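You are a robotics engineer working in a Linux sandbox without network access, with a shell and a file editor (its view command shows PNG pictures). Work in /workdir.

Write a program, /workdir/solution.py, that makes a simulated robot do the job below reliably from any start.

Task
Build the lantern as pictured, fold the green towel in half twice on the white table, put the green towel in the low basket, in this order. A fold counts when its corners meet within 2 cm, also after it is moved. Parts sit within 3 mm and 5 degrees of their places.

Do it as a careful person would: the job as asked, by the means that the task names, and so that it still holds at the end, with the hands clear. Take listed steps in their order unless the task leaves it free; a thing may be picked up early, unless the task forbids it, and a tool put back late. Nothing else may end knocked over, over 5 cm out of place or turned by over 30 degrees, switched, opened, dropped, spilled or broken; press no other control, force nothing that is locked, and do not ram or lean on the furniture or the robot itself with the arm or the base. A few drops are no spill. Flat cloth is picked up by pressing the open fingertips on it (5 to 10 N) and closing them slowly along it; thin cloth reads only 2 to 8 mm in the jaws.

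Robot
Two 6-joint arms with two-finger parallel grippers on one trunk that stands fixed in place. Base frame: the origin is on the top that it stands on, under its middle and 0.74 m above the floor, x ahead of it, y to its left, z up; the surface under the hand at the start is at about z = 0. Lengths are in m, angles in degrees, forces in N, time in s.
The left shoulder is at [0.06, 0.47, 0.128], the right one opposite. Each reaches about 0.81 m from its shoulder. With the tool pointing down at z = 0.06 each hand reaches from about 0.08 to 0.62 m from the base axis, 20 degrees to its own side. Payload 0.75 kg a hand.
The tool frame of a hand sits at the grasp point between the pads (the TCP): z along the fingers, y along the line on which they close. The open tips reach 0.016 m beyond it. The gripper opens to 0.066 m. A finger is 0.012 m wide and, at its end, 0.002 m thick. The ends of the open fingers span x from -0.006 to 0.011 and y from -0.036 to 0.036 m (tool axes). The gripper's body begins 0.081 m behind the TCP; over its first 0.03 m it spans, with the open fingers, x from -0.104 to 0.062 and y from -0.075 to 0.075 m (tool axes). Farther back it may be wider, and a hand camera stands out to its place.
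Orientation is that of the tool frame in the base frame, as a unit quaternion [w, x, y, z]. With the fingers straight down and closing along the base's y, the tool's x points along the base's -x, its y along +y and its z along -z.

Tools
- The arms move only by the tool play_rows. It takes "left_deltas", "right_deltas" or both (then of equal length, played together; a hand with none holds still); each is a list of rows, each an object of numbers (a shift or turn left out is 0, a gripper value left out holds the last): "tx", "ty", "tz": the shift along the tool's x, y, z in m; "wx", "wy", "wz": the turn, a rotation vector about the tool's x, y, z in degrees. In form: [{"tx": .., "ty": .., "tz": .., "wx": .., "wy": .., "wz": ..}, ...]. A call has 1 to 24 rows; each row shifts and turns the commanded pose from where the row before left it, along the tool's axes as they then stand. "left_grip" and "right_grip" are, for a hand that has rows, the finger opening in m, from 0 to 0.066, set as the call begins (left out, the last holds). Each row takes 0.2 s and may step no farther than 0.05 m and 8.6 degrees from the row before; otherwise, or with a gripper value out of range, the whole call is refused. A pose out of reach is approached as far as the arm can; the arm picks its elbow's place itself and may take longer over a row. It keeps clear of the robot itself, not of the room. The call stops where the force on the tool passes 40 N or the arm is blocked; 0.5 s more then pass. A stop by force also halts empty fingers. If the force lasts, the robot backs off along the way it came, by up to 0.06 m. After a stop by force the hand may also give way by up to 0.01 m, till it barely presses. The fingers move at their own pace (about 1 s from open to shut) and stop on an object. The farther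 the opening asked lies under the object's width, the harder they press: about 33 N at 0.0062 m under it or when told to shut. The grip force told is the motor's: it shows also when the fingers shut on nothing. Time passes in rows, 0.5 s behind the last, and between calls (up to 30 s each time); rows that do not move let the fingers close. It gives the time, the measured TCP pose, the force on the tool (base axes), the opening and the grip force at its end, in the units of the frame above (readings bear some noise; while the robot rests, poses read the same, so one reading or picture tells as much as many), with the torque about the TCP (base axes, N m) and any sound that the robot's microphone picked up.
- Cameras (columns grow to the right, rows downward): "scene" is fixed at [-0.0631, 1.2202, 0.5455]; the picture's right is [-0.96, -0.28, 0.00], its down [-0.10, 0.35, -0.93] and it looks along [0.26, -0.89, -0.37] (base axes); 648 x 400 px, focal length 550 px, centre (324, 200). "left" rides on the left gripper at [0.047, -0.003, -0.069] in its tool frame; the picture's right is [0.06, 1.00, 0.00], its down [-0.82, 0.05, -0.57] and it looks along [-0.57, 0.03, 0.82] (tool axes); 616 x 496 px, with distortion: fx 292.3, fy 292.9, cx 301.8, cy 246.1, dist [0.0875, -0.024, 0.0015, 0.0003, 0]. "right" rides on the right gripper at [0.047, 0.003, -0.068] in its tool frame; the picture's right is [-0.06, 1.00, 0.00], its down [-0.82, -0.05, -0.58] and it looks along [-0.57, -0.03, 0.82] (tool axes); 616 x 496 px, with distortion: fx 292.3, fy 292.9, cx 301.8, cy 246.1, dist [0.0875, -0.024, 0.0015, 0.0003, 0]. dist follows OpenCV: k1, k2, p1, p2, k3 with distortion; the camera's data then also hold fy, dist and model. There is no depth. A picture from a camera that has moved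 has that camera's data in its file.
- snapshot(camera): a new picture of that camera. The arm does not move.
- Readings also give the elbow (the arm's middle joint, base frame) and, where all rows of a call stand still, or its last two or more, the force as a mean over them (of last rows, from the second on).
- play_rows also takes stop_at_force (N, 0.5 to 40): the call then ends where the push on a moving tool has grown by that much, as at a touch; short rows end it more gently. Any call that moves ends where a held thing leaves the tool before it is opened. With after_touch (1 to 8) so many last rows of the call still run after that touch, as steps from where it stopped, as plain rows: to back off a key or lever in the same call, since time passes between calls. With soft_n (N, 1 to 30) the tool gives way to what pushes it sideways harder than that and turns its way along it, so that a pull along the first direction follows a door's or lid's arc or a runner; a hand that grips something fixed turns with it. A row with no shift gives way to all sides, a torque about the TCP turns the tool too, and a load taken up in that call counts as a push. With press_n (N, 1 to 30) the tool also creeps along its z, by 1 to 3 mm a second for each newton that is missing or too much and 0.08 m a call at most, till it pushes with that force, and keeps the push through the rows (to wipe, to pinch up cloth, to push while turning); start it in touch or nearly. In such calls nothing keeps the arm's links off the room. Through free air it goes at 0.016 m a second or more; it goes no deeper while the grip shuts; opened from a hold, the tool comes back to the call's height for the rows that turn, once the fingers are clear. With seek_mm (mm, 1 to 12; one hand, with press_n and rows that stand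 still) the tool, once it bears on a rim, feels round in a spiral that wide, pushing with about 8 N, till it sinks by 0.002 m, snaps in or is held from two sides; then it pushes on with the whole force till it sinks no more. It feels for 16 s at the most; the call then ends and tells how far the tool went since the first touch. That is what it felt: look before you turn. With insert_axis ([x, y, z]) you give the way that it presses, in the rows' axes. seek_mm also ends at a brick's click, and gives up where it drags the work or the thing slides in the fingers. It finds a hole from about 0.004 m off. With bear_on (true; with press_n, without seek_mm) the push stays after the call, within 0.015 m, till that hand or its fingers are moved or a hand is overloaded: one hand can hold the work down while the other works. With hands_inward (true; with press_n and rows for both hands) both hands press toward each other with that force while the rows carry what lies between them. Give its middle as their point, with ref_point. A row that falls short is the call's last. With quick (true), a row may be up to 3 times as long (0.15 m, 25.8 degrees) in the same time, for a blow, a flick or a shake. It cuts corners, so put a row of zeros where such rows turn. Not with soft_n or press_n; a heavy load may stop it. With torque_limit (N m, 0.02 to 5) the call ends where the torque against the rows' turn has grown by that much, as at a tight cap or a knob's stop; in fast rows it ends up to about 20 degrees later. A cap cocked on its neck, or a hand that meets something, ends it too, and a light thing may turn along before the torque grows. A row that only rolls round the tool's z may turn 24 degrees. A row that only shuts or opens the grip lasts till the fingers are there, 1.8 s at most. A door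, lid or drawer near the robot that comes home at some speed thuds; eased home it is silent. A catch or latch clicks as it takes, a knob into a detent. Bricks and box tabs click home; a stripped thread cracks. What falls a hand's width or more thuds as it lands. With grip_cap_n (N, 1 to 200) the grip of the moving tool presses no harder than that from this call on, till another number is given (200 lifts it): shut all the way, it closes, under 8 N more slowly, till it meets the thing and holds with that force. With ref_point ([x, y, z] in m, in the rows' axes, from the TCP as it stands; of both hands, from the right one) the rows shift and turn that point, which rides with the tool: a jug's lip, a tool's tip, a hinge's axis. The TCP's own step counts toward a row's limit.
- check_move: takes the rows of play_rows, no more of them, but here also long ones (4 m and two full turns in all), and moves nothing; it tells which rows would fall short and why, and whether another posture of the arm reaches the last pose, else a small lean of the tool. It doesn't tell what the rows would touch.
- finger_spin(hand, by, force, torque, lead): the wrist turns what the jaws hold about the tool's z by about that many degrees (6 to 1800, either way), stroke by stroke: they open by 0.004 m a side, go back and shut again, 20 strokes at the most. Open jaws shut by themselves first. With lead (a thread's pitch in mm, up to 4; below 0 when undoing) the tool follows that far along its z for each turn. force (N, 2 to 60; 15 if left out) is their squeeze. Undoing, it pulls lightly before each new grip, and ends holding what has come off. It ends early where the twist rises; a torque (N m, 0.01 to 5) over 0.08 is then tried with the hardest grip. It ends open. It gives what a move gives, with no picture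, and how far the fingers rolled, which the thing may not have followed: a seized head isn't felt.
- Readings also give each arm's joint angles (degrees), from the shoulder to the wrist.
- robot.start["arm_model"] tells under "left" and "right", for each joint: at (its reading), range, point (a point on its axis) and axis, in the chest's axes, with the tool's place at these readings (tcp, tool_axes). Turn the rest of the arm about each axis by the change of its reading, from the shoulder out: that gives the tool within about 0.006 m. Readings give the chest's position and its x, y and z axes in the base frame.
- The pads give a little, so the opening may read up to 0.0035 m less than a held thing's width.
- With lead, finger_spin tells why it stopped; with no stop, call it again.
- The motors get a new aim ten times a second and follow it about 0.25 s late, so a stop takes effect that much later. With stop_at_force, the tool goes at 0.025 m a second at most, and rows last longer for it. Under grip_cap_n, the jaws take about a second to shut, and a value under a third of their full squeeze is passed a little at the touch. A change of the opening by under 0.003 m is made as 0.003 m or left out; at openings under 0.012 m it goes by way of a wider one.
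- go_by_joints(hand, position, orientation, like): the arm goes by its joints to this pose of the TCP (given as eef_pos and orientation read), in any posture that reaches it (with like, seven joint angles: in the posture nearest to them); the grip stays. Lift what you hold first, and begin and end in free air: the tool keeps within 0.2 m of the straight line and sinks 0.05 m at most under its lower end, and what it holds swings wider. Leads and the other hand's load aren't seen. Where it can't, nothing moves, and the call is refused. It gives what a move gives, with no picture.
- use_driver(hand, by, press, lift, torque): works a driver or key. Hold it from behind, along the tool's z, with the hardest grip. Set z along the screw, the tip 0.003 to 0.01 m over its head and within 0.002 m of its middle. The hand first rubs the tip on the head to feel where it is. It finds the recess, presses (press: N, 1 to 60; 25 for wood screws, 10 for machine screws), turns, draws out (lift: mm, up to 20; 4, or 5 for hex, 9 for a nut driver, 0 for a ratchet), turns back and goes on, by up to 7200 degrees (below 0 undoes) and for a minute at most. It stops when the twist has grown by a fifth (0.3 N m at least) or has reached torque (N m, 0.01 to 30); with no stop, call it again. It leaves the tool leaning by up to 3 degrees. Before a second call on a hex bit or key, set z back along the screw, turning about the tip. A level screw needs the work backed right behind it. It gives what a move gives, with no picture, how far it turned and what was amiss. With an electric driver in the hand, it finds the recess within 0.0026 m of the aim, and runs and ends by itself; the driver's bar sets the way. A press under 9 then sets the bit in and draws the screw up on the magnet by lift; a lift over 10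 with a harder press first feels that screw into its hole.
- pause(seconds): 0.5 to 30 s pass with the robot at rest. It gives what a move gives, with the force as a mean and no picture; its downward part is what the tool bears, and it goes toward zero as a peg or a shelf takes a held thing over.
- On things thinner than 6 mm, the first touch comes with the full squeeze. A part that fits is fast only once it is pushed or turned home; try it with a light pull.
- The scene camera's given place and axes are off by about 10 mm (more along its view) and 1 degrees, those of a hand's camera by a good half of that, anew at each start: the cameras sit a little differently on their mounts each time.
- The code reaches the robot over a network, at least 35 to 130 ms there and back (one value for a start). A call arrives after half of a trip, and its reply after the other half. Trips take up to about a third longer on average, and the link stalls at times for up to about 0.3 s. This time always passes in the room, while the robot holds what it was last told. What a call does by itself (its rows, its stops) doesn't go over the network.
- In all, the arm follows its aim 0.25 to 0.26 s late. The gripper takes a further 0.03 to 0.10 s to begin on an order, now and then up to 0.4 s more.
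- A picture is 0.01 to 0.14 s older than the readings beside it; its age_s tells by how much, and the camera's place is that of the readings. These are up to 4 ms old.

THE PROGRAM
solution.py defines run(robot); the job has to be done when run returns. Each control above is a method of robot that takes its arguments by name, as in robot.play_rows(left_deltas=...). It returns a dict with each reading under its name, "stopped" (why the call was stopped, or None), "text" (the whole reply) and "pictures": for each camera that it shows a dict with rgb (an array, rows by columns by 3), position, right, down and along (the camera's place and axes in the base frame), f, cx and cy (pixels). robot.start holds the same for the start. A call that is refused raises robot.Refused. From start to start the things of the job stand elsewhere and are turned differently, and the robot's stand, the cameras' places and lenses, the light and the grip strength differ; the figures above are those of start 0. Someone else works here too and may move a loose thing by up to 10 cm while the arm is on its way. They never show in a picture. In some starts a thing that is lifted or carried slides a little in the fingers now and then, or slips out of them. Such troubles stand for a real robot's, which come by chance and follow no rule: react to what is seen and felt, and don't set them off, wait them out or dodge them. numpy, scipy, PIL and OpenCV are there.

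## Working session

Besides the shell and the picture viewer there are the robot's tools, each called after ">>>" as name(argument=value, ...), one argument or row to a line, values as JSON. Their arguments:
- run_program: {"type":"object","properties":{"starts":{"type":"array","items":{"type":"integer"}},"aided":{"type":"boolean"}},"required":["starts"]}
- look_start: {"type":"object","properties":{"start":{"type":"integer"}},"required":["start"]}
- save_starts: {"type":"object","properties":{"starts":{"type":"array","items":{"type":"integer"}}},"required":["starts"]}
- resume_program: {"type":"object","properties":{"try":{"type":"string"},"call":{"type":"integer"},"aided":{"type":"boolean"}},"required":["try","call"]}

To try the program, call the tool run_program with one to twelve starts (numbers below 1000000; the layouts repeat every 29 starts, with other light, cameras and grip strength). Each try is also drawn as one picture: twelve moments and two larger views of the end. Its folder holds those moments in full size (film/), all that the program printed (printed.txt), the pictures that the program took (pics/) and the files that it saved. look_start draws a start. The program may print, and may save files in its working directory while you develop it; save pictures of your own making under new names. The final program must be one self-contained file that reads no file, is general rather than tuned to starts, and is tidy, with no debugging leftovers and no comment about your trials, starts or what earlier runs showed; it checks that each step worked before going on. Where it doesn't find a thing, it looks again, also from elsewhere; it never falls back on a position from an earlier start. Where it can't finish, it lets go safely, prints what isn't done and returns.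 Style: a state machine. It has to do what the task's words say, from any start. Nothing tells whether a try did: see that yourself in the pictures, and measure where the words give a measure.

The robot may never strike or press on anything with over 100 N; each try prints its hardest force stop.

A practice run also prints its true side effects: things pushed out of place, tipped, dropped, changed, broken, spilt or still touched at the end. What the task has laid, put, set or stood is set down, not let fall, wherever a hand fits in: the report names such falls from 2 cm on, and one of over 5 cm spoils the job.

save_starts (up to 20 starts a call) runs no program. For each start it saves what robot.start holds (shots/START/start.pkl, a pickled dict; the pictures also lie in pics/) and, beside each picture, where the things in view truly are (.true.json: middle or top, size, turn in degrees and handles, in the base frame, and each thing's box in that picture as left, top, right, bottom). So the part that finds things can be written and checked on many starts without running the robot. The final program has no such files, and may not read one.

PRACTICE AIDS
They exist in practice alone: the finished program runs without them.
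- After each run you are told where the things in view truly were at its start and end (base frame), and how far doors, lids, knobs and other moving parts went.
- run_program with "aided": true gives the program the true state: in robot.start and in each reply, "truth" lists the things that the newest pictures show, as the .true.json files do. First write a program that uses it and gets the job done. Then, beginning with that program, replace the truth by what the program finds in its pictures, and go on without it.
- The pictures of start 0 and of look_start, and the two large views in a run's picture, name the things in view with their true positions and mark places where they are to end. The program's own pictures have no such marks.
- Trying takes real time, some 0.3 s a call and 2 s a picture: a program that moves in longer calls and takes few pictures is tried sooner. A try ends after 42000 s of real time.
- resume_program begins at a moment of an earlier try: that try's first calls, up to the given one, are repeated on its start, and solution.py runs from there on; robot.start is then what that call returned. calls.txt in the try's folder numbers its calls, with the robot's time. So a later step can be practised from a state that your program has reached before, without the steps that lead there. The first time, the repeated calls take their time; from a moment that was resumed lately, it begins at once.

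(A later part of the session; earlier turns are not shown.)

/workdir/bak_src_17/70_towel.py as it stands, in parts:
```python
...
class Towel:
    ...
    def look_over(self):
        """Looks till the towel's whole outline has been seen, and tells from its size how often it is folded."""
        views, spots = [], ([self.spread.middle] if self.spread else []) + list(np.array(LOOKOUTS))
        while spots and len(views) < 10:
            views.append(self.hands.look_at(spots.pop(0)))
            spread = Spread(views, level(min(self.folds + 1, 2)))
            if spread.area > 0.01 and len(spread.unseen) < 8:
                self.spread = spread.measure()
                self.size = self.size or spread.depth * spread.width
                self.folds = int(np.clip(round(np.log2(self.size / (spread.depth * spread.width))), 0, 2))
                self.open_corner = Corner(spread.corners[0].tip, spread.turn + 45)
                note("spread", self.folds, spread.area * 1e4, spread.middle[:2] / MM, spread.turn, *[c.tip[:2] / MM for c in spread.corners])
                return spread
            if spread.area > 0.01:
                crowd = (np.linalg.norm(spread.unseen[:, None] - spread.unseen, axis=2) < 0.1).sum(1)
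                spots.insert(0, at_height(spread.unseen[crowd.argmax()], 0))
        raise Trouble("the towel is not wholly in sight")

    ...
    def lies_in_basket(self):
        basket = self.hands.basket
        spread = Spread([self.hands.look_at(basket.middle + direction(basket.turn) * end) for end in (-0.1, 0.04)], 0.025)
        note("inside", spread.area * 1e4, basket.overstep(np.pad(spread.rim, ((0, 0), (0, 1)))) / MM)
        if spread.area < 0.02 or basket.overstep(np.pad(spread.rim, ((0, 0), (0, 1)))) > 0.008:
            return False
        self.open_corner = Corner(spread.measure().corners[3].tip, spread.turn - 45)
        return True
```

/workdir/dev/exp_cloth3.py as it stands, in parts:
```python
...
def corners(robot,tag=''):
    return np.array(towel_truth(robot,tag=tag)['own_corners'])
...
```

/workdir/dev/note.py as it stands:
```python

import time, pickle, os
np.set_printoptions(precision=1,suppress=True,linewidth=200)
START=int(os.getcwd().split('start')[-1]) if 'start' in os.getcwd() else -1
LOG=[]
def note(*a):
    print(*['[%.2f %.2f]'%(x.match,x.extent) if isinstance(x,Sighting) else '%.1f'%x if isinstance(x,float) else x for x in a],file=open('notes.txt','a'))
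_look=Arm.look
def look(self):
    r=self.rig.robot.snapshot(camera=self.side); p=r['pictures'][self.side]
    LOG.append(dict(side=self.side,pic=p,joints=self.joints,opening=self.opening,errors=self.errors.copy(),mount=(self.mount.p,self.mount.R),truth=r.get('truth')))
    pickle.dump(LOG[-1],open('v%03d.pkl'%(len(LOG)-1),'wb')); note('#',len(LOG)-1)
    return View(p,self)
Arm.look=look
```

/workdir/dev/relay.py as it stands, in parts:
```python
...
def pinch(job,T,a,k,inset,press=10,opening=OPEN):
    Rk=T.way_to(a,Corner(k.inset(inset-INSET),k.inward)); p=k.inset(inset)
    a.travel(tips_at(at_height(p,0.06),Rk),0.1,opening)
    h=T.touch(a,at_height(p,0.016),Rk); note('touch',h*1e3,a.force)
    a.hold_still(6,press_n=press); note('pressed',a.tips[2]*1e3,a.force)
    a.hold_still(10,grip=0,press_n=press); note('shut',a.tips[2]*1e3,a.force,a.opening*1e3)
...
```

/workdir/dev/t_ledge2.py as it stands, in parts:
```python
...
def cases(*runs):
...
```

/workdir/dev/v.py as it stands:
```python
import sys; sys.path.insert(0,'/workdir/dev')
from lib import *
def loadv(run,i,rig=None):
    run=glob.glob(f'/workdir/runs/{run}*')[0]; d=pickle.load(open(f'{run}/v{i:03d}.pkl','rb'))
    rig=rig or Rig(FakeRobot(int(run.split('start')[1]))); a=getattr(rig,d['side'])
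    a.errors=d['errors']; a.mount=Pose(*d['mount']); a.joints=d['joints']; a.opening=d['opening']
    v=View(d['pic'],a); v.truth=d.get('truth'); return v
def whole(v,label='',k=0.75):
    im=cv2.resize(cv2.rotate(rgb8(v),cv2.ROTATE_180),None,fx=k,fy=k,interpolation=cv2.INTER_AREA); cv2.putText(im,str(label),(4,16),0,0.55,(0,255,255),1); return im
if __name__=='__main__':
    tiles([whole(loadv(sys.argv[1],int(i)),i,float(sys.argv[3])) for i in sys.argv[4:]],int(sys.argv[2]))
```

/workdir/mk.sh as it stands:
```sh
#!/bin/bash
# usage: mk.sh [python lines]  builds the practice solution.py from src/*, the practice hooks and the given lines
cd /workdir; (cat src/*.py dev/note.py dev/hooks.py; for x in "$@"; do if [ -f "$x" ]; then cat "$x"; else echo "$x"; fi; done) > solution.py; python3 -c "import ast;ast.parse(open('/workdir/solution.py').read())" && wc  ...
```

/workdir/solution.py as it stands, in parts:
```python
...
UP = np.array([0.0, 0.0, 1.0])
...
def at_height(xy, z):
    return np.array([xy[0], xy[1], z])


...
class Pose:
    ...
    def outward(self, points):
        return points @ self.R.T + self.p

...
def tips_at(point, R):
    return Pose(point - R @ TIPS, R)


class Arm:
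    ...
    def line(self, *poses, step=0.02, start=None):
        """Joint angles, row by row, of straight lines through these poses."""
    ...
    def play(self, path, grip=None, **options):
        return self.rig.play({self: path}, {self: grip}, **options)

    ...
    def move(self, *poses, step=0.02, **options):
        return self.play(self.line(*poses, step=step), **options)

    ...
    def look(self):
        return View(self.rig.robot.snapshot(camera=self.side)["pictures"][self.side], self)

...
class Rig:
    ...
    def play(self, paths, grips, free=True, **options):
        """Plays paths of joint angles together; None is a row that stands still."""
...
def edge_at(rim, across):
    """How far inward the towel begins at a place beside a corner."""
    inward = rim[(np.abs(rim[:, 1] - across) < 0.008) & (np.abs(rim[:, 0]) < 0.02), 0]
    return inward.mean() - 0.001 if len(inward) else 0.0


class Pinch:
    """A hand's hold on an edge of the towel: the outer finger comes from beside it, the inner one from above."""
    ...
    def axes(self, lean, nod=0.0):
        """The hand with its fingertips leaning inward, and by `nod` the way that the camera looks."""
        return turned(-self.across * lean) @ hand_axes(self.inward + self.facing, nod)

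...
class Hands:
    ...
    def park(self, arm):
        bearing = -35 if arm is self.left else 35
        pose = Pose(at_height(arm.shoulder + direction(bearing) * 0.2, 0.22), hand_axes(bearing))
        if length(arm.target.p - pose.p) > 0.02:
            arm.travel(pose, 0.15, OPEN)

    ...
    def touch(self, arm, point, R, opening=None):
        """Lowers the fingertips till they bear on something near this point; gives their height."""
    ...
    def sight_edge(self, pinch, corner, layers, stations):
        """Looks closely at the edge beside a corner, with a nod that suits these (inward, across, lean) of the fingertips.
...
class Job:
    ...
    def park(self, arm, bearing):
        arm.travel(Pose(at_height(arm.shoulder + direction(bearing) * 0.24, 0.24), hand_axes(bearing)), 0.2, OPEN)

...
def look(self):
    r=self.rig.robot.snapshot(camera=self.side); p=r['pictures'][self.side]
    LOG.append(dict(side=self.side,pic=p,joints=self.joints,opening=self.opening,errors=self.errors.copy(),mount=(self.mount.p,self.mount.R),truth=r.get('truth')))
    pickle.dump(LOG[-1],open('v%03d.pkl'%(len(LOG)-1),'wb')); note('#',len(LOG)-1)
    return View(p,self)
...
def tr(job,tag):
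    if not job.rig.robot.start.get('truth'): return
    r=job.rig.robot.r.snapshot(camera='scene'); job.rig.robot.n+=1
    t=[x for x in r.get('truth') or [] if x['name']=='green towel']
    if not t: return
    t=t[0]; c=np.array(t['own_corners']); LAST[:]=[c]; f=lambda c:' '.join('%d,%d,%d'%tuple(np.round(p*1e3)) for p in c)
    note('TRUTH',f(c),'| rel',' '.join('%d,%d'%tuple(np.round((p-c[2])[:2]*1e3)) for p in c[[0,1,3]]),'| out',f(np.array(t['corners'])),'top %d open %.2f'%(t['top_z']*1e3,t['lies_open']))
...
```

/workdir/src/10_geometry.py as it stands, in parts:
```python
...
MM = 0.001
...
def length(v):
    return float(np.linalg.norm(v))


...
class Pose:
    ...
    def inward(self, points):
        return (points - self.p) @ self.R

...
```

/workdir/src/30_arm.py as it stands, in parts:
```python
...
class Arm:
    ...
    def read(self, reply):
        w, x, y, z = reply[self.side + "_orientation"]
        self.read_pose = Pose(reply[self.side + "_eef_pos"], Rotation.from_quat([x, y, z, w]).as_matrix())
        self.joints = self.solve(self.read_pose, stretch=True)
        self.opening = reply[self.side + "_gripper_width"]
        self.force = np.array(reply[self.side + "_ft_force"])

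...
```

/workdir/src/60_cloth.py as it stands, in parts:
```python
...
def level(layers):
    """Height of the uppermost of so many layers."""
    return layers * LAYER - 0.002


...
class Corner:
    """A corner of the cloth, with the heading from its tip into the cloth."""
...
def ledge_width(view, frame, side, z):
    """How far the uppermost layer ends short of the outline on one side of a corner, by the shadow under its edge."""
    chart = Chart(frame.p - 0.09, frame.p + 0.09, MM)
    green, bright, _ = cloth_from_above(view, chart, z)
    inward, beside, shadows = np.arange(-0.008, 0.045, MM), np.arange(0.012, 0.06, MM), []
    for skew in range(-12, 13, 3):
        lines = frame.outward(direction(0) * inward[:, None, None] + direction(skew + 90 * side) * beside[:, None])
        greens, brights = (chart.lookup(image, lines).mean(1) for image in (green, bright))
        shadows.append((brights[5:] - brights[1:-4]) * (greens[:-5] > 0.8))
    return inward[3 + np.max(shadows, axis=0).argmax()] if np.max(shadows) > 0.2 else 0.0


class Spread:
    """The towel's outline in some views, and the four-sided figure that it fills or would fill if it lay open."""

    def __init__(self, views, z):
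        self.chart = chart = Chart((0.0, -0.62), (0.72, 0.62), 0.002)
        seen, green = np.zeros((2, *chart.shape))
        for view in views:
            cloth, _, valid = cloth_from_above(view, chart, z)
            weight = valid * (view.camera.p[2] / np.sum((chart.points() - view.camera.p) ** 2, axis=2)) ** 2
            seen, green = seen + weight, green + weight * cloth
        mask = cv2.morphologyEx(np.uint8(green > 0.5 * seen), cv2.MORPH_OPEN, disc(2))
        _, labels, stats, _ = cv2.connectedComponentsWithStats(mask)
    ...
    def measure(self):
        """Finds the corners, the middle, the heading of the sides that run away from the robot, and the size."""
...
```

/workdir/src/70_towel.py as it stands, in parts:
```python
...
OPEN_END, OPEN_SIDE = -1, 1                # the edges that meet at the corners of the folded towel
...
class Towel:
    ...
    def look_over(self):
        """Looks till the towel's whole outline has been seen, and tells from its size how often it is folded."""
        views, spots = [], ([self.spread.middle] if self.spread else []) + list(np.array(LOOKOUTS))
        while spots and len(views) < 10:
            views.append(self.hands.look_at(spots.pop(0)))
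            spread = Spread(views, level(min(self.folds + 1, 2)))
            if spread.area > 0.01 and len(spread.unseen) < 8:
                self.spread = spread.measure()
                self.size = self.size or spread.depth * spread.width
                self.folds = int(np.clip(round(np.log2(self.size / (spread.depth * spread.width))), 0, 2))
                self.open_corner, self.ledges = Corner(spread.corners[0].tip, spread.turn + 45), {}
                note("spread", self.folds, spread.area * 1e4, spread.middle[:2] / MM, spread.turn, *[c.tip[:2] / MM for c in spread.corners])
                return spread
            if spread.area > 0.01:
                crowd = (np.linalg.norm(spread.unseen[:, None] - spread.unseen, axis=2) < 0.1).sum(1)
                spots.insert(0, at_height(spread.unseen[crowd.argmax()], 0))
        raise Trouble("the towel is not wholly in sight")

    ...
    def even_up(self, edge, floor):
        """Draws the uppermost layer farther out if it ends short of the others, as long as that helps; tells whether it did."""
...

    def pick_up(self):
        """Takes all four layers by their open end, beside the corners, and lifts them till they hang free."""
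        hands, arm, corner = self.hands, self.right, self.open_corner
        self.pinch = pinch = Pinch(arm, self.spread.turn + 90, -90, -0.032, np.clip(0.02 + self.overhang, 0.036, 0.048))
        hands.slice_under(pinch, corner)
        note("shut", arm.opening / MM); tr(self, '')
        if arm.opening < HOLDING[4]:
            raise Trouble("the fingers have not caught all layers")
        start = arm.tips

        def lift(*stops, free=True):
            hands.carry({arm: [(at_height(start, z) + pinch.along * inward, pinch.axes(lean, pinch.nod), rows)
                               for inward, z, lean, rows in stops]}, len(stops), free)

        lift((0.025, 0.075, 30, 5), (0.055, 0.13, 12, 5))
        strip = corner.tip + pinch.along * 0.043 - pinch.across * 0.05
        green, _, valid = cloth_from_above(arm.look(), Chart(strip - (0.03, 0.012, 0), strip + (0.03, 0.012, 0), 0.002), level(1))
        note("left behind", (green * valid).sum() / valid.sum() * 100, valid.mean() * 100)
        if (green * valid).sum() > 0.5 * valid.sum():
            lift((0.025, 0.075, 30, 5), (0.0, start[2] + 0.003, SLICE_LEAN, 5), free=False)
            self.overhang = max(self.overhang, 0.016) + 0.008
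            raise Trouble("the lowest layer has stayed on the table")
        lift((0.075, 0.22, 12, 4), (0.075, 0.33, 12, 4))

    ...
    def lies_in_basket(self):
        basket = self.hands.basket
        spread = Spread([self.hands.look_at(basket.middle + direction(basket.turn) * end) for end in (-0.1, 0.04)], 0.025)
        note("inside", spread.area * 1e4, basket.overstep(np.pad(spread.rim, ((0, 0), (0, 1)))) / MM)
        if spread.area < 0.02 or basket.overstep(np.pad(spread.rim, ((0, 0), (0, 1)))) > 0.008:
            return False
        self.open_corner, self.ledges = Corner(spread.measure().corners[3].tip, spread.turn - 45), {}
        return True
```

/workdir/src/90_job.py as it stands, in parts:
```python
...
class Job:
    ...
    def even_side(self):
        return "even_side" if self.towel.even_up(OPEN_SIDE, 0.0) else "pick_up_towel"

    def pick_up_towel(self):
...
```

```bash
cd /workdir && for d in runs/155_start*; do echo -n "${d: -3} "; grep -A26 '== fold_twice' $d/notes.txt | grep -E '^(shut|carried|TRUTH|misfit|STOPPED)' | head -7 | sed -E 's/^TRUTH ([^|]*)\| rel ([^|]*)\|.*/[\2]/; s/^carried \[.*\]//; s/STOPPED.*/STOP/' | tr '\n' ' '; echo; done; ls bak_src_17 bak_src_18; grep -n -A12 'def tug' bak_src_17/*/70_towel.py
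```

```text
283 shut 5.4 [-18,-412 -16,-424 6,18 ]  4.8  4.8 [-6,13 -4,1 3,10 ] misfit left [ 6. 17.] [8.8 8.2] [-6,13 -3,2 3,11 ] 
286 shut 6.7 [-21,-423 -21,-434 12,2 ]  5.4  5.1 [-2,19 -4,8 2,14 ] misfit left [ 4. 22.] [7. 9.] [-3,19 -4,8 2,14 ] 
290 STOP shut 6.1 [-8,-417 -10,-428 23,-1 ]  4.6  4.6 [-2,4 -5,-9 16,8 ] misfit left [19. 18.] [19. 12.] 
291 shut 6.6 [0,-415 6,-429 9,13 ]  4.9  4.9 [-9,10 -3,-3 -4,12 ] misfit left [-4. 19.] [-2.1 16.1] 
292 shut 6.5 [-5,-442 -5,-452 25,3 ]  6.1  6.1 [-2,12 -2,1 -2,15 ] misfit left [-2. 23.] [-1.1 12.1] 
293 shut 7.6 [-6,-423 -14,-433 5,10 ]  7.3  7.3 [0,10 -10,-1 -3,20 ] misfit left [ 7. 25.] [ 1.9 20.1] 
294 shut 6.6 [1,-424 -1,-435 16,8 ]  6.4  6.4 [-1,9 -5,-3 1,14 ] misfit left [ 5. 18.] [ 3.9 19.1] 
295 shut 6.2 [-15,-416 -16,-428 -1,12 ]  4.6  4.3 [-5,9 -6,-3 -18,25 ] misfit left [-16.  29.] [-13.   35.8] 
296 shut 4.8 [-28,-411 -27,-422 8,20 ]  4.8  4.8 [-8,13 -7,1 3,7 ] misfit left [ 9. 12.] [9.8 4.2] [-9,13 -7,1 1,8 ] 
297 shut 7.2 [-16,-418 -22,-426 4,9 ]  6.5  6.2 [0,19 -6,11 4,21 ] misfit left [ 3. 27.] [ 6.1 10.9] [0,19 -6,11 4,21 ] 
298 shut 7.8 [5,-442 3,-452 20,-7 ]  7.4  7.4 [-5,27 -6,17 2,16 ] misfit left [ 4. 17.] [9. 3.] [-5,27 -7,17 1,16 ] 
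299 shut 7.1 [-4,-424 -2,-435 9,-5 ]  7.1  7.1 [-5,3 -2,-9 8,7 ] misfit left [-1. 14.] [-1.  8.] 
bak_src_17:

bak_src_18:
10_geometry.py
20_camera.py
30_arm.py
40_parts.py
50_lantern.py
60_cloth.py
70_towel.py
90_job.pygrep: bak_src_17/*/70_towel.py: No such file or directory
```

```bash
cd /workdir && rm -rf bak_src_1[3-7] && cp -r src bak_src_19 && python3 - <<'E'
import re
p='src/60_cloth.py'; s=open(p).read()
old=s[s.index("    return inward[3 + np.max(shadows, axis=0).argmax()]"):s.index("\n\n\nclass Spread")]
new='''    shadow = np.max(shadows, axis=0)
    edges = np.flatnonzero((shadow > max(0.2, 0.55 * shadow.max())) & (shadow >= np.roll(shadow, 1)))
    return inward[3 + edges[-1]] if len(edges) else 0.0'''
s=s.replace(old,new).replace("by the shadow under its edge.","by the innermost shadow of an edge.")
open(p,'w').write(s)
p='src/70_towel.py'; s=open(p).read()
s=s.replace("np.clip(0.02 + self.overhang, 0.036, 0.048)","np.clip(0.03 + self.overhang, 0.036, 0.05)")
s=s.replace("self.overhang = max(self.overhang, 0.016) + 0.008","self.overhang = max(self.overhang, 0.006) + 0.01")
open(p,'w').write(s)
E
cat > dev/t_ledge3.py <<'E'
import sys; sys.path.insert(0,'/workdir/dev')
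from t_ledge2 import *
for run,n,edge,floor,frame,seen,c in cases(*sys.argv[1:]):
    if run.endswith('298') and np.ptp(c[:,:2],axis=0).max()>32: continue
    t=(c@frame.R)[:,0]; t-=t.min(); now=ledge_width(loadv(run,n),frame,edge,floor+level(4))/MM
    if abs(now-seen)>1.5 or abs(now-t[3])>5: print(run[-3:],n,'SE'[edge<0]+' B'[floor>0],'true',np.int32(t.round()),'seen %d now %d'%(seen,now))
E
./mk.sh "BAIL=8" "MEND=True"; python3 dev/t_ledge3.py 155; cat dev/hooks.py | head -120
```

```text
2335 solution.py
283 96 E  true [13  2  0 11] seen 14 now 21
283 98 E  true [21 10  6  0] seen 10 now 18
283 100 S  true [ 0  3  6 11] seen 2 now 4
283 109 EB true [10  1  5  0] seen 13 now 13
286 88 E  true [19  8  0 14] seen 17 now 19
286 101 EB true [ 6  0  3 11] seen 13 now 15
290 107 E  true [13  0  9 16] seen 11 now 31
290 109 S  true [ 3  0  5 21] seen 4 now 24
290 117 EB true [ 6  0  9 18] seen 10 now 24
291 109 E  true [13  0  3 15] seen 17 now 21
291 111 E  true [14  0  3  9] seen 7 now 9
291 113 S  true [0 7 8 6] seen 4 now 6
292 99 E  true [12  1  0 15] seen 17 now 23
292 101 E  true [13  3  0 14] seen 13 now 17
292 103 S  true [1 2 3 0] seen 0 now 4
292 112 EB true [ 8  0  4 20] seen 22 now 24
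292 114 EB true [ 8  0  4 14] seen 12 now 13
293 98 E  true [19  2  0 15] seen 15 now 19
293 110 EB true [14  4  0 18] seen 21 now 25
293 112 EB true [14  2  0 16] seen 17 now 24
293 114 EB true [13  1  0 13] seen 15 now 19
293 116 EB true [14  2  0 13] seen 13 now 15
294 84 E  true [12  0  3 17] seen 18 now 22
294 88 S  true [4 0 6 7] seen 9 now 11
295 87 E  true [12  0  3 27] seen 33 now 40
295 89 E  true [13  0  3 21] seen 18 now 20
295 91 E  true [14  0  3 15] seen 13 now 15
296 93 E  true [13  1  0  8] seen 12 now 17
296 97 S  true [0 1 6 4] seen 4 now 10
296 105 EB true [8 0 0 7] seen 9 now 13
297 91 E  true [19 11  0 21] seen 19 now 23
297 93 E  true [21 11  0 19] seen 18 now 20
297 95 S  true [ 6  0  8 10] seen 12 now 17
297 106 EB true [ 6  3  0 18] seen 18 now 22
298 101 E  true [27 17  0 16] seen 21 now 25
298 104 E  true [26 15  0 14] seen 18 now 22
298 121 E  true [28 18  0 13] seen 17 now 19
298 125 S  true [1 0 6 5] seen -2 now 2
299 115 E  true [12  0  9 16] seen 20 now 24
299 117 E  true [13  0  9 15] seen 18 now 22
299 119 E  true [12  0 10 12] seen 13 now 15
299 121 S  true [ 0  5  6 10] seen 7 now 9
299 129 EB true [16  0 14 18] seen 22 now 28
299 131 EB true [16  0 15 19] seen 21 now 23

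import io
class Counted:
    def __init__(s,r,n): s.r=r; s.n=n; s.start=r.start; s.Refused=r.Refused
    def __getattr__(s,k):
        f=getattr(s.r,k)
        def g(**kw):
            s.n+=1; out=f(**kw)
            if out.get('stopped'): note('STOPPED',s.n,out['stopped'])
            return out
        return g
class Pick(pickle.Pickler):
    def persistent_id(s,o):
        if isinstance(o,Counted): return ('robot',)
        if isinstance(o,Shape): return ('shape',o.name)
        if isinstance(o,View): return ('none',)
        if isinstance(o,type) and globals().get(o.__name__) is o: return ('class',o.__name__)
class Unpick(pickle.Unpickler):
    def persistent_load(s,p):
        return {'robot':lambda:s.robot,'shape':lambda:globals()[p[1].upper()],'none':lambda:None,'class':lambda:globals()[p[1]]}[p[0]]()
LAST=[]; BAIL=2; MEND=False; RESUME=None; UNTIL=None; PATCH=lambda job:None
def tr(job,tag):
    if not job.rig.robot.start.get('truth'): return
    r=job.rig.robot.r.snapshot(camera='scene'); job.rig.robot.n+=1
    t=[x for x in r.get('truth') or [] if x['name']=='green towel']
    if not t: return
    t=t[0]; c=np.array(t['own_corners']); LAST[:]=[c]; f=lambda c:' '.join('%d,%d,%d'%tuple(np.round(p*1e3)) for p in c)
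    note('TRUTH',f(c),'| rel',' '.join('%d,%d'%tuple(np.round((p-c[2])[:2]*1e3)) for p in c[[0,1,3]]),'| out',f(np.array(t['corners'])),'top %d open %.2f'%(t['top_z']*1e3,t['lies_open']))
def tints(job,run):
    import glob
    fs=sorted(glob.glob('/workdir/runs/%s*/v0*.pkl'%run))[:30]; ds=[pickle.load(open(f,'rb')) for f in fs]
    for a in (job.rig.left,job.rig.right):
        vs=[View(d['pic'],a) for d in [d for d in ds if d['side']==a.side][:10]]; a.tint=np.median([v.white/v.white[1] for v in vs],axis=0)
def run(robot):
    if RESUME:
        import glob
        u=Unpick(open(glob.glob('/workdir/runs/%s*/ck%03d.pkl'%RESUME)[0],'rb')); u.robot=robot=Counted(robot,RESUME[1]); job=u.load()
    else:
        robot=Counted(robot,0); job=Job(robot)
    job.attempts=getattr(job,'attempts',0); job.good_folds=getattr(job,'good_folds',job.towel.folds if job.towel else 0); job.in_basket=False; PATCH(job); t0=time.time()
    while job.state and job.state!=UNTIL:
        Pick(open('ck%03d.pkl'%robot.n,'wb')).dump(job); note('==',job.state,'call',robot.n,'real',int(time.time()-t0))
        st=job.state; job.step()
        if job.towel and (job.setbacks>=BAIL or job.state=='open_fold' and not MEND) or job.setbacks>=BAIL+3: break
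        if st in ('open_flap','slide_towel','fold_once','fold_twice','pick_up_towel','lay_in_basket','let_go','open_fold','even_end','even_side','even_in_basket') : tr(job,st)
    Pick(open('ck%03d.pkl'%robot.n,'wb')).dump(job); note('== end',job.state,'call',robot.n,'real',int(time.time()-t0))
def resume_from(table):
    global RESUME
    RESUME=table[START]
R76={130:('076_start130',351),131:('076_start131',298),132:('076_start132',313),133:('076_start133',326),134:('076_start134',380),136:('076_start136',431),137:('076_start137',323)}
Lantern.tilt=np.eye(3); Lantern.part_lost=False; Lantern.stood_at=None
```

```bash
cd /workdir && python3 - <<'E'
p='src/60_cloth.py'; s=open(p).read()
s=s.replace("    edges = np.flatnonzero((shadow > max(0.2, 0.55 * shadow.max())) & (shadow >= np.roll(shadow, 1)))\n    return inward[3 + edges[-1]] if len(edges) else 0.0",
"    edges = [i for i in np.flatnonzero(shadow > max(0.2, 0.55 * shadow.max())) if shadow[i] == shadow[max(i - 4, 0):i + 5].max()]\n    return inward[3 + edges[-1]] if edges else 0.0")
open(p,'w').write(s)
E
./mk.sh "BAIL=8" "MEND=True"; python3 dev/t_ledge3.py 155; python3 dev/v.py 155_start283 2 1 96 98 >/dev/null; python3 -c "
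from PIL import Image
print(Image.open('/workdir/out/m.png').size)"
```

```text
2335 solution.py
283 98 E  true [21 10  6  0] seen 10 now 18
283 100 S  true [ 0  3  6 11] seen 2 now 2
283 109 EB true [10  1  5  0] seen 13 now 13
290 107 E  true [13  0  9 16] seen 11 now 23
290 109 S  true [ 3  0  5 21] seen 4 now 20
290 117 EB true [ 6  0  9 18] seen 10 now 24
292 103 S  true [1 2 3 0] seen 0 now 4
295 87 E  true [12  0  3 27] seen 33 now 33
298 110 S  true [ 0  0 10  6] seen 2 now 1
298 125 S  true [1 0 6 5] seen -2 now -2
(1232, 496)
```

View /workdir/out/m.png

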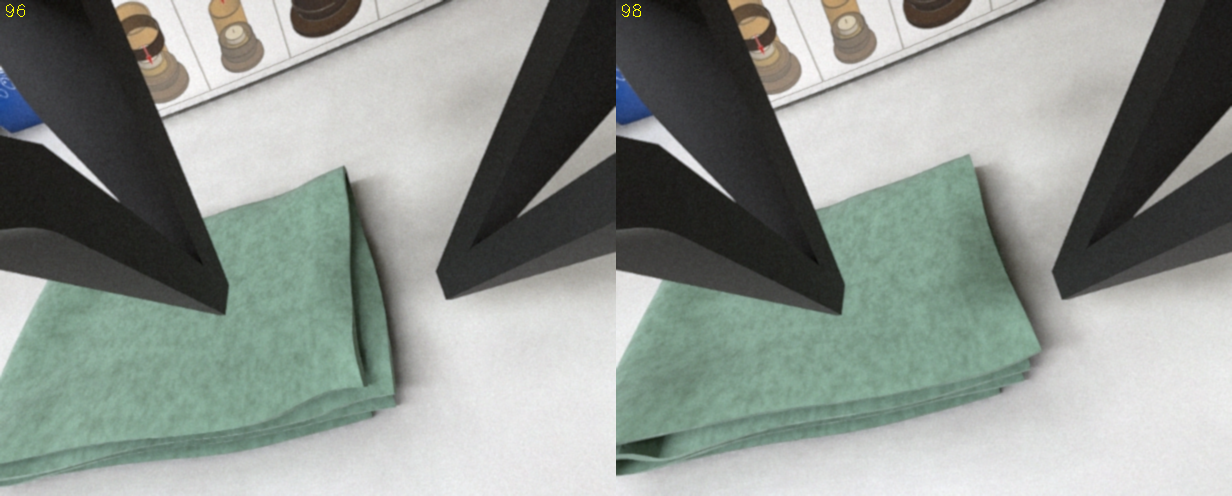

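```bash
cd /workdir && python3 - <<'E'
p='src/70_towel.py'; s=open(p).read()
s=s.replace("self.open_corner, self.ledges = Corner(spread.corners[0].tip, spread.turn + 45), {}","self.open_corner = Corner(spread.corners[0].tip, spread.turn + 45)")
s=s.replace("self.open_corner, self.ledges = Corner(spread.measure().corners[3].tip, spread.turn - 45), {}","self.open_corner = Corner(spread.measure().corners[3].tip, spread.turn - 45)")
s=s.replace('''        hands, arm, corner = self.hands, self.right, self.open_corner
''','''        hands, arm, corner, self.ledges = self.hands, self.right, self.open_corner, {}
''')
s=s.replace('''    def pick_up(self):''','''    def has_strayed(self):
        """Whether the whole towel has come along with its uppermost layer."""
        return length((self.open_corner.tip - self.spread.corners[0].tip)[:2]) > 0.025

    def pick_up(self):''')
open(p,'w').write(s)
p='src/90_job.py'; s=open(p).read()
s=s.replace('''        return "even_side" if self.towel.even_up(OPEN_SIDE, 0.0) else "pick_up_towel"
''','''        if self.towel.even_up(OPEN_SIDE, 0.0):
            return "even_side"
        return "look_at_towel" if self.towel.has_strayed() else "pick_up_towel"
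''')
open(p,'w').write(s)
E
for s in 290 293 295 297 298 299 292; do echo -n "$s: "; grep -A3 -E '^misfit left' runs/155_start$s/notes.txt | grep '==' | awk '{printf "%s %s, ", $2,$4}'; echo; done
./mk.sh "BAIL=8" "MEND=True" "resume_from({290:('155_start290',0)})" >/dev/null
```

```text
290: slide_towel 351, even_end 405, 
293: fold_twice 323, even_end 356, 
295: fold_twice 304, even_end 335, 
297: fold_twice 303, slide_towel 335, 
298: fold_twice 356, slide_towel 388, 
299: slide_towel 357, even_end 411, 
292: slide_towel 335, even_end 390, 
```

```bash
cd /workdir && cat > /tmp/patch.py <<'E'
def PATCH(job):
    if START in (293,295,297,299): job.state='open_fold'; job.good_folds=1
E
./mk.sh "BAIL=8" "MEND=True" /tmp/patch.py "resume_from({290:('155_start290',405),298:('155_start298',409),293:('155_start293',356),295:('155_start295',335),297:('155_start297',335),299:('155_start299',411)})"; grep -n START dev/note.py
```

```text
2344 solution.py
4:START=int(os.getcwd().split('start')[-1]) if 'start' in os.getcwd() else -1
```

>>> resume_program(
  try="155_start290",
  call=405,
  aided=true,
)

```text
start 290: the program ran to its end; ended at 877 s after 178 calls; force stops 0; side effects: none; picture: runs/156_start290/film.png
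truly, at the start (base frame, m): lantern foot middle [0.202, 0.163, 0.015], turned 112.0 degrees; lantern cup middle [0.057, 0.283, 0.007], turned -40.0 degrees; lantern tealight middle [0.357, 0.383, 0.009], turned 27.0 degrees; lantern glass middle [0.532, 0.204, 0.035], turned 68.0 degrees; lantern band middle [0.513, 0.323, 0.008], turned -103.0 degrees; lantern crown middle [0.386, 0.216, 0.013], turned -1.0 degrees; green towel middle [0.397, -0.118, 0.004], its own corners [[0.274, -0.356, 0.003], [0.409, -0.228, 0.008], [0.504, 0.128, 0.003], [0.426, -0.059, 0.008]], 81% lying open; white table top [0.35, -0.1, 0.0], turned -90.0 degrees; low basket top [0.383, -0.454, 0.004], turned -89.0 degrees; leaflet middle [0.645, -0.074, 0.133], turned -91.0 degrees; laundry powder box middle [0.7, 0.25, 0.118], turned -90.0 degrees; low basket middle [0.383, -0.454, 0.034], turned -89.0 degrees; parts bin middle [0.65, 0.46, 0.063], turned -90.0 degrees
truly, at the end (base frame, m): lantern foot middle [0.442, 0.452, 0.015], turned 132.0 degrees; lantern glass middle [0.441, 0.453, 0.059], turned 106.0 degrees; lantern band middle [0.441, 0.452, 0.032], turned -23.0 degrees; lantern crown middle [0.44, 0.453, 0.1], turned 46.0 degrees; green towel middle [0.353, -0.444, 0.016], its own corners [[0.237, -0.382, 0.007], [0.229, -0.382, 0.012], [0.237, -0.387, 0.021], [0.244, -0.39, 0.029]], 27% lying open; white table top [0.35, -0.1, 0.0], turned -90.0 degrees; low basket top [0.383, -0.454, 0.004], turned -89.0 degrees; low basket middle [0.383, -0.454, 0.034], turned -89.0 degrees; parts bin middle [0.395, -0.66, 0.063], turned -90.0 degrees; lid middle [0.7, -0.45, 0.249], turned -90.0 degrees; parts bin middle [0.652, 0.461, 0.063], turned -90.0 degrees; washing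 machine start button middle [0.214, 0.745, 0.021], slid to -0.0 (shut 0.0, open 0.002); fabric softener middle [0.7, -0.45, 0.132], turned -90.0 degrees
truly, parts that move: washing machine start button slides from 0 (shut) to 2 (open) mm: -0 at the start, -0 to -0 on the way, -0 at the end
Done.
```

>>> resume_program(
  try="155_start298",
  call=409,
  aided=true,
)

```text
start 298: the program ran to its end; ended at 861 s after 152 calls; force stops 0; side effects: none; picture: runs/157_start298/film.png
truly, at the start (base frame, m): lantern foot middle [0.117, 0.14, 0.015], turned 4.0 degrees; lantern cup middle [0.349, 0.216, 0.007], turned -60.0 degrees; lantern tealight middle [0.499, 0.31, 0.009], turned -14.0 degrees; lantern glass middle [0.501, 0.219, 0.035], turned 113.0 degrees; lantern band middle [0.291, 0.386, 0.008], turned 102.0 degrees; lantern crown middle [0.021, 0.237, 0.013], turned -83.0 degrees; green towel middle [0.343, -0.126, 0.004], its own corners [[0.21, -0.36, 0.003], [0.351, -0.235, 0.008], [0.461, 0.116, 0.003], [0.374, -0.067, 0.008]], 81% lying open; white table top [0.35, -0.1, 0.0], turned -90.0 degrees; low basket top [0.459, -0.453, 0.004], turned -87.0 degrees; leaflet middle [0.638, -0.085, 0.133], turned -92.0 degrees; low basket middle [0.459, -0.453, 0.034], turned -87.0 degrees; laundry powder box middle [0.7, 0.25, 0.118], turned -90.0 degrees
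truly, at the end (base frame, m): lantern foot middle [0.409, 0.424, 0.015], turned 74.0 degrees; lantern cup middle [0.408, 0.424, 0.031], turned -20.0 degrees; lantern tealight middle [0.408, 0.424, 0.037], turned 31.0 degrees; lantern glass middle [0.409, 0.425, 0.059], turned 135.0 degrees; lantern band middle [0.409, 0.425, 0.032], turned 107.0 degrees; lantern crown middle [0.409, 0.424, 0.1], turned 16.0 degrees; green towel middle [0.447, -0.444, 0.016], its own corners [[0.341, -0.39, 0.007], [0.336, -0.386, 0.013], [0.317, -0.398, 0.007], [0.325, -0.394, 0.024]], 27% lying open; white table top [0.35, -0.1, 0.0], turned -90.0 degrees; low basket top [0.459, -0.452, 0.004], turned -87.0 degrees; low basket middle [0.459, -0.452, 0.034], turned -87.0 degrees; parts bin middle [0.395, -0.66, 0.063], turned -90.0 degrees; parts bin middle [0.65, 0.46, 0.063], turned -90.0 degrees; fabric softener middle [0.7, -0.45, 0.132], turned -90.0 degrees
Done.
```

>>> resume_program(
  try="155_start295",
  call=335,
  aided=true,
)

```text
start 295: the program ran to its end; ended at 714 s after 100 calls; force stops 0; side effects: none; picture: runs/158_start295/film.png
truly, at the start (base frame, m): lantern foot middle [0.224, 0.239, 0.015], turned 168.0 degrees; lantern cup middle [0.195, 0.448, 0.007], turned 112.0 degrees; lantern tealight middle [0.483, 0.372, 0.009], turned -81.0 degrees; lantern glass middle [0.462, 0.284, 0.035], turned 114.0 degrees; lantern band middle [0.557, 0.319, 0.008], turned -179.0 degrees; lantern crown middle [0.346, 0.543, 0.013], turned 6.0 degrees; green towel middle [0.371, -0.012, 0.004], its own corners [[0.237, -0.246, 0.003], [0.378, -0.121, 0.008], [0.489, 0.23, 0.003], [0.402, 0.047, 0.008]], 81% lying open; white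 table top [0.35, 0.0, 0.0], turned -90.0 degrees; low basket top [0.383, -0.358, 0.004], turned -89.0 degrees; leaflet middle [0.64, -0.022, 0.133], turned -95.0 degrees; laundry powder box middle [0.7, 0.35, 0.118], turned -90.0 degrees; low basket middle [0.383, -0.358, 0.034], turned -89.0 degrees
truly, at the end (base frame, m): lantern foot middle [0.464, 0.578, 0.015], turned 128.0 degrees; lantern glass middle [0.464, 0.578, 0.059], turned 44.0 degrees; lantern band middle [0.465, 0.579, 0.032], turned 137.0 degrees; lantern crown middle [0.465, 0.578, 0.1], turned -64.0 degrees; green towel middle [0.228, 0.109, 0.008], its own corners [[0.176, -0.079, 0.003], [0.175, -0.091, 0.007], [0.079, 0.126, 0.003], [0.197, 0.367, 0.015]], 50% lying open; white table top [0.35, 0.0, 0.0], turned -90.0 degrees; low basket top [0.383, -0.358, 0.004], turned -89.0 degrees; low basket middle [0.383, -0.358, 0.034], turned -89.0 degrees; parts bin middle [0.395, -0.56, 0.063], turned -90.0 degrees
fold_twice: a corner of the towel is not where it was
fold_twice: a corner of the towel is not where it was
fold_twice: a corner of the towel is not where it was
fold_twice: a corner of the towel is not where it was
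fold_twice: a corner of the towel is not where it was
fold_twice: a corner of the towel is not where it was
fold_twice: a corner of the towel is not where it was
fold_twice: a corner of the towel is not where it was
```

>>> resume_program(
  try="155_start293",
  call=356,
  aided=true,
)

```text
start 293: the program ran to its end; ended at 870 s after 156 calls; force stops 0; side effects: none; picture: runs/159_start293/film.png
truly, at the start (base frame, m): lantern foot middle [0.16, 0.188, 0.015], turned -140.0 degrees; lantern cup middle [0.196, 0.399, 0.007], turned -122.0 degrees; lantern tealight middle [0.301, 0.423, 0.009], turned 57.0 degrees; lantern glass middle [0.573, 0.171, 0.035], turned -159.0 degrees; lantern band middle [0.435, 0.295, 0.008], turned 22.0 degrees; lantern crown middle [0.373, 0.164, 0.013], turned -96.0 degrees; green towel middle [0.371, -0.112, 0.004], its own corners [[0.238, -0.346, 0.003], [0.378, -0.221, 0.008], [0.489, 0.13, 0.003], [0.402, -0.053, 0.008]], 81% lying open; white table top [0.35, -0.1, 0.0], turned -90.0 degrees; low basket top [0.398, -0.463, 0.004], turned -91.0 degrees; leaflet middle [0.647, -0.104, 0.133], turned -94.0 degrees; low basket middle [0.398, -0.463, 0.034], turned -91.0 degrees; laundry powder box middle [0.7, 0.25, 0.118], turned -90.0 degrees
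truly, at the end (base frame, m): lantern foot middle [0.409, 0.418, 0.015], turned -66.0 degrees; lantern glass middle [0.409, 0.419, 0.059], turned -132.0 degrees; lantern band middle [0.41, 0.419, 0.032], turned 47.0 degrees; lantern crown middle [0.409, 0.42, 0.1], turned -65.0 degrees; green towel middle [0.269, -0.044, 0.015], its own corners [[0.21, -0.153, 0.003], [0.206, -0.166, 0.013], [0.226, -0.165, 0.021], [0.234, -0.155, 0.044]], 26% lying open; white table top [0.35, -0.1, 0.0], turned -90.0 degrees; low basket top [0.398, -0.463, 0.004], turned -91.0 degrees; low basket middle [0.398, -0.463, 0.034], turned -91.0 degrees; parts bin middle [0.395, -0.66, 0.063], turned -90.0 degrees; leaflet middle [0.647, -0.104, 0.133], turned -94.0 degrees
check_fold: a corner of the fold is not to be seen
check_fold: a corner of the fold is not to be seen
check_fold: a corner of the fold is not to be seen
check_fold: a corner of the fold is not to be seen
check_fold: a corner of the fold is not to be seen
check_fold: a corner of the fold is not to be seen
check_fold: a corner of the fold is not to be seen
check_fold: a corner of the fold is not to be seen
```

>>> resume_program(
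  try="155_start299",
  call=411,
  aided=true,
)

```text
start 299: the program ran to its end; ended at 862 s after 101 calls; force stops 0; side effects: none; picture: runs/160_start299/film.png
truly, at the start (base frame, m): lantern foot middle [0.141, 0.184, 0.015], turned -78.0 degrees; lantern cup middle [0.386, 0.445, 0.007], turned -2.0 degrees; lantern tealight middle [0.081, 0.289, 0.009], turned 32.0 degrees; lantern glass middle [0.552, 0.216, 0.035], turned -13.0 degrees; lantern band middle [0.272, 0.33, 0.008], turned -167.0 degrees; lantern crown middle [0.343, 0.22, 0.013], turned 152.0 degrees; green towel middle [0.371, -0.112, 0.004], its own corners [[0.238, -0.346, 0.003], [0.378, -0.221, 0.008], [0.489, 0.13, 0.003], [0.402, -0.053, 0.008]], 81% lying open; white table top [0.35, -0.1, 0.0], turned -90.0 degrees; low basket top [0.389, -0.456, 0.004], turned -91.0 degrees; leaflet middle [0.656, -0.124, 0.133], turned -90.0 degrees; laundry powder box middle [0.7, 0.25, 0.118], turned -90.0 degrees; low basket middle [0.389, -0.456, 0.034], turned -91.0 degrees; parts bin middle [0.65, 0.46, 0.063], turned -90.0 degrees
truly, at the end (base frame, m): lantern foot middle [0.272, 0.454, 0.015], turned -8.0 degrees; lantern glass middle [0.273, 0.455, 0.059], turned 17.0 degrees; lantern band middle [0.272, 0.455, 0.032], turned -139.0 degrees; lantern crown middle [0.273, 0.455, 0.1], turned -168.0 degrees; green towel middle [0.232, 0.027, 0.009], its own corners [[0.184, -0.154, 0.003], [0.187, -0.166, 0.005], [0.089, 0.009, 0.003], [0.178, 0.277, 0.013]], 51% lying open; white table top [0.35, -0.1, 0.0], turned -90.0 degrees; low basket top [0.389, -0.456, 0.004], turned -91.0 degrees; low basket middle [0.389, -0.456, 0.034], turned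 -91.0 degrees; parts bin middle [0.395, -0.66, 0.063], turned -90.0 degrees
open_flap: a corner of the towel is not where it was
open_flap: a corner of the towel is not where it was
open_flap: a corner of the towel is not where it was
open_flap: a corner of the towel is not where it was
open_flap: a corner of the towel is not where it was
open_flap: a corner of the towel is not where it was
open_flap: a corner of the towel is not where it was
open_flap: a corner of the towel is not where it was
```

```bash
cd /workdir && python3 dev/tb.py 156 157 | cut -c1-400; for r in 158 159 160; do echo "--- $r"; grep -E '^(==|TRUTH|take|carried|shut|TROUBLE)' runs/${r}_*/notes.txt | cut -c1-110 | head -16; done
```

```text
290 tug L24 F8 p14,4,-3 l-2,3,18 M26 |tug L17 F8 p13,3,-4 l-1,3,18 M25 |tug L15 F8 p14,4,-3 l1,4,17 M23 | L15 |SIDE L19 F6 p14,4,-3 l0,3,8 M18 | S0 |sl p14,4,-3 l-2,2,8 M19 | L20 | S8 |pick w9.6 |
      BASKET p7,-4,-13 l-1,3,9 M22 |tug L21 F10 r28 p7,-8,-8 l-1,6,15 M21 |tug L16 F11 r22 p8,-7,-5 l0,8,16 M20 | L16
298 tug L20 F9 p11,26,12 l-1,5,5 M26 |tug L18 F9 p11,27,17 l0,8,7 M28 | L10 | S2 |sl p11,27,18 l-1,6,5 M27 | L14 | S-1 |pick w13.7 |
      BASKET p3,20,10 l-5,7,2 M21 |tug L17 F10 r30 p4,22,15 l-5,7,4 M23 |tug L15 F8 r24 p5,24,16 l-4,8,4 M25 | L13
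--- 158
== open_fold call 335 real 0
take left touch 19.2 shut [0.1 0.8 1.2] lean 0.0 w 3.4
carried [-5.  -2.1 -4.2] 3.1
TRUTH 176,-79,3 175,-91,7 79,126,3 197,367,15 | rel 97,-205 96,-217 118,241 | out 79,126,3 175,-91,7 320,-83,5
== look_at_towel call 355 real 90
== fold_twice call 363 real 105
TROUBLE a corner of the towel is not where it was
TRUTH 176,-79,3 175,-91,7 79,126,3 197,367,15 | rel 97,-205 96,-217 118,241 | out 79,126,3 175,-91,7 320,-83,5
== let_go call 366 real 108
TRUTH 176,-79,3 175,-91,7 79,126,3 197,367,15 | rel 97,-205 96,-217 118,241 | out 79,126,3 175,-91,7 320,-83,5
== look_at_towel call 367 real 109
== fold_twice call 373 real 116
TROUBLE a corner of the towel is not where it was
TRUTH 176,-79,3 175,-91,7 79,126,3 197,367,15 | rel 97,-205 96,-217 118,241 | out 79,126,3 175,-91,7 320,-83,5
== let_go call 376 real 119
TRUTH 176,-79,3 175,-91,7 79,126,3 197,367,15 | rel 97,-205 96,-217 118,241 | out 79,126,3 175,-91,7 320,-83,5
--- 159
== open_fold call 356 real 0
take left touch 14.3 shut [ 0.7 -0.2  4.1] lean 36.0 w 6.2
carried [-3.1 -3.4 -1.8] 5.9
TRUTH 162,-84,3 156,-96,15 181,307,27 204,328,32 | rel -19,-391 -25,-403 23,21 | out 156,-96,15 301,-106,11 32
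== look_at_towel call 373 real 61
== slide_towel call 382 real 71
TRUTH 208,-146,3 204,-159,15 178,243,26 199,266,31 | rel 30,-389 26,-402 21,23 | out 178,243,26 204,-159,15 34
== look_at_towel call 396 real 98
== fold_twice call 405 real 104
shut 7.8
TRUTH 208,-146,3 204,-159,15 188,224,37 219,242,35 | rel 20,-370 16,-383 31,18 | out 188,224,37 204,-159,15 35
carried [ 0.4  0.9 -3. ] 7.0
carried [0.4 1.  2.1] 7.0
TRUTH 210,-153,3 206,-166,13 226,-165,21 234,-155,44 | rel -16,12 -20,-1 8,10 | out 206,60,18 206,-166,13 352,
== look_at_towel call 426 real 165
== check_fold call 431 real 170
--- 160
== open_fold call 411 real 0
take left touch 18.3 shut [ 1.9 -0.5  3.3] lean 33.0 w 4.1
carried [-1.  -3.   1.1] 4.1
TRUTH 184,-154,3 187,-166,5 89,9,3 178,277,13 | rel 95,-163 98,-175 89,268 | out 98,45,3 187,-166,5 329,-159,3
== look_at_towel call 429 real 83
== open_flap call 438 real 99
TROUBLE a corner of the towel is not where it was
TRUTH 184,-154,3 187,-166,5 89,9,3 178,277,13 | rel 95,-163 98,-175 89,268 | out 98,45,3 187,-166,5 329,-159,3
== let_go call 441 real 104
TRUTH 184,-154,3 187,-166,5 89,9,3 178,277,13 | rel 95,-163 98,-175 89,268 | out 98,45,3 187,-166,5 329,-159,3
== look_at_towel call 442 real 105
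== open_flap call 448 real 113
TROUBLE a corner of the towel is not where it was
TRUTH 184,-154,3 187,-166,5 89,9,3 178,277,13 | rel 95,-163 98,-175 89,268 | out 98,45,3 187,-166,5 329,-159,3
== let_go call 451 real 118
TRUTH 184,-154,3 187,-166,5 89,9,3 178,277,13 | rel 95,-163 98,-175 89,268 | out 98,45,3 187,-166,5 329,-159,3
```

```bash
cd /workdir && grep -E '^== (lay_in|pick_up)' runs/157_start298/notes.txt runs/155_start297/notes.txt runs/155_start293/notes.txt; grep -E '^== even' runs/155_start295/notes.txt | tr '\n' ' '; cat > /tmp/patch.py <<'E'
def push(job, edge, aside, dist):
    t=job.towel; h=t.hands; arm=t.right; pinch=Pinch(arm, t.open_corner.inward-45*edge, 90*edge, aside, opening=0.0)
    h.park(t.left); frame,rim=h.sight_edge(pinch,t.open_corner,4,[(0.0,aside,0)]); t.open_corner.tip=frame.p
    start=frame.outward(np.array([edge_at(rim,aside)-0.014,aside,0])); R=pinch.axes(0,pinch.nod)
    arm.play(arm.line(tips_at(start+UP*0.035,R))+[None]*3,0.0); z=h.touch(arm,start,R)
    arm.move(tips_at(at_height(start+pinch.along*(0.011+dist),z+0.001),R),step=0.004,free=False); tr(job,''); arm.look()
    arm.move(tips_at(at_height(start,z+0.004),R),tips_at(at_height(start,0.04),R),step=0.005,free=False); tr(job,'')
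def PATCH(job):
    tr(job,'')
    if START==298: push(job,-1,-0.015,0.014); push(job,-1,-0.05,0.02); push(job,-1,-0.015,0.025)
    if START==295: push(job,1,0.015,0.014); push(job,1,0.04,0.02); push(job,1,0.015,0.025)
    job.state=None
E
./mk.sh /tmp/patch.py "resume_from({298:('155_start298',409),295:('155_start295',$(grep -E '^== even_side' runs/155_start295/notes.txt | awk '{print $4}'))})"; tail -1 solution.py
```

```text
runs/157_start298/notes.txt:== pick_up_towel call 483 real 144
runs/157_start298/notes.txt:== lay_in_basket call 503 real 203
runs/155_start297/notes.txt:== pick_up_towel call 397 real 669
runs/155_start297/notes.txt:== lay_in_basket call 417 real 722
runs/155_start293/notes.txt:== pick_up_towel call 399 real 651
runs/155_start293/notes.txt:== lay_in_basket call 417 real 705
== even_end call 335 real 573 == even_end call 355 real 610 == even_end call 369 real 640 == even_side call 373 real 642 == even_in_basket call 410 real 764 == even_in_basket call 424 real 793 2352 solution.py
resume_from({298:('155_start298',409),295:('155_start295',373)})
```

>>> resume_program(
  try="155_start298",
  call=409,
  aided=true,
)

```text
start 298: the program ran to its end; ended at 728 s after 45 calls; force stops 0; side effects: none; picture: runs/161_start298/film.png
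truly, at the start (base frame, m): lantern foot middle [0.117, 0.14, 0.015], turned 4.0 degrees; lantern cup middle [0.349, 0.216, 0.007], turned -60.0 degrees; lantern tealight middle [0.499, 0.31, 0.009], turned -14.0 degrees; lantern glass middle [0.501, 0.219, 0.035], turned 113.0 degrees; lantern band middle [0.291, 0.386, 0.008], turned 102.0 degrees; lantern crown middle [0.021, 0.237, 0.013], turned -83.0 degrees; green towel middle [0.343, -0.126, 0.004], its own corners [[0.21, -0.36, 0.003], [0.351, -0.235, 0.008], [0.461, 0.116, 0.003], [0.374, -0.067, 0.008]], 81% lying open; white table top [0.35, -0.1, 0.0], turned -90.0 degrees; low basket top [0.459, -0.453, 0.004], turned -87.0 degrees; leaflet middle [0.638, -0.085, 0.133], turned -92.0 degrees; low basket middle [0.459, -0.453, 0.034], turned -87.0 degrees; laundry powder box middle [0.7, 0.25, 0.118], turned -90.0 degrees
truly, at the end (base frame, m): lantern foot middle [0.409, 0.424, 0.015], turned 74.0 degrees; lantern cup middle [0.408, 0.424, 0.031], turned -20.0 degrees; lantern tealight middle [0.408, 0.424, 0.037], turned 31.0 degrees; lantern glass middle [0.409, 0.425, 0.059], turned 135.0 degrees; lantern band middle [0.409, 0.425, 0.032], turned 107.0 degrees; lantern crown middle [0.409, 0.424, 0.1], turned 16.0 degrees; green towel middle [0.272, -0.038, 0.012], its own corners [[0.199, -0.129, 0.003], [0.199, -0.137, 0.008], [0.206, -0.153, 0.005], [0.205, -0.138, 0.021]], 27% lying open; white table top [0.35, -0.1, 0.0], turned -90.0 degrees; low basket middle [0.459, -0.453, 0.034], turned -87.0 degrees; leaflet middle [0.638, -0.085, 0.133], turned -92.0 degrees
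```

>>> resume_program(
  try="155_start295",
  call=373,
  aided=true,
)

```text
start 295: the program ran to its end; ended at 687 s after 45 calls; force stops 0; side effects: none; picture: runs/162_start295/film.png
truly, at the start (base frame, m): lantern foot middle [0.224, 0.239, 0.015], turned 168.0 degrees; lantern cup middle [0.195, 0.448, 0.007], turned 112.0 degrees; lantern tealight middle [0.483, 0.372, 0.009], turned -81.0 degrees; lantern glass middle [0.462, 0.284, 0.035], turned 114.0 degrees; lantern band middle [0.557, 0.319, 0.008], turned -179.0 degrees; lantern crown middle [0.346, 0.543, 0.013], turned 6.0 degrees; green towel middle [0.371, -0.012, 0.004], its own corners [[0.237, -0.246, 0.003], [0.378, -0.121, 0.008], [0.489, 0.23, 0.003], [0.402, 0.047, 0.008]], 81% lying open; white table top [0.35, 0.0, 0.0], turned -90.0 degrees; low basket top [0.383, -0.358, 0.004], turned -89.0 degrees; leaflet middle [0.64, -0.022, 0.133], turned -95.0 degrees; laundry powder box middle [0.7, 0.35, 0.118], turned -90.0 degrees; low basket middle [0.383, -0.358, 0.034], turned -89.0 degrees
truly, at the end (base frame, m): lantern foot middle [0.464, 0.578, 0.015], turned 128.0 degrees; lantern tealight middle [0.465, 0.577, 0.037], turned -101.0 degrees; lantern glass middle [0.464, 0.578, 0.059], turned 44.0 degrees; lantern band middle [0.465, 0.579, 0.032], turned 137.0 degrees; lantern crown middle [0.465, 0.578, 0.1], turned -64.0 degrees; green towel middle [0.269, -0.014, 0.012], its own corners [[0.239, -0.132, 0.003], [0.243, -0.144, 0.008], [0.248, -0.141, 0.015], [0.222, -0.128, 0.011]], 28% lying open; low basket middle [0.383, -0.358, 0.034], turned -89.0 degrees
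```

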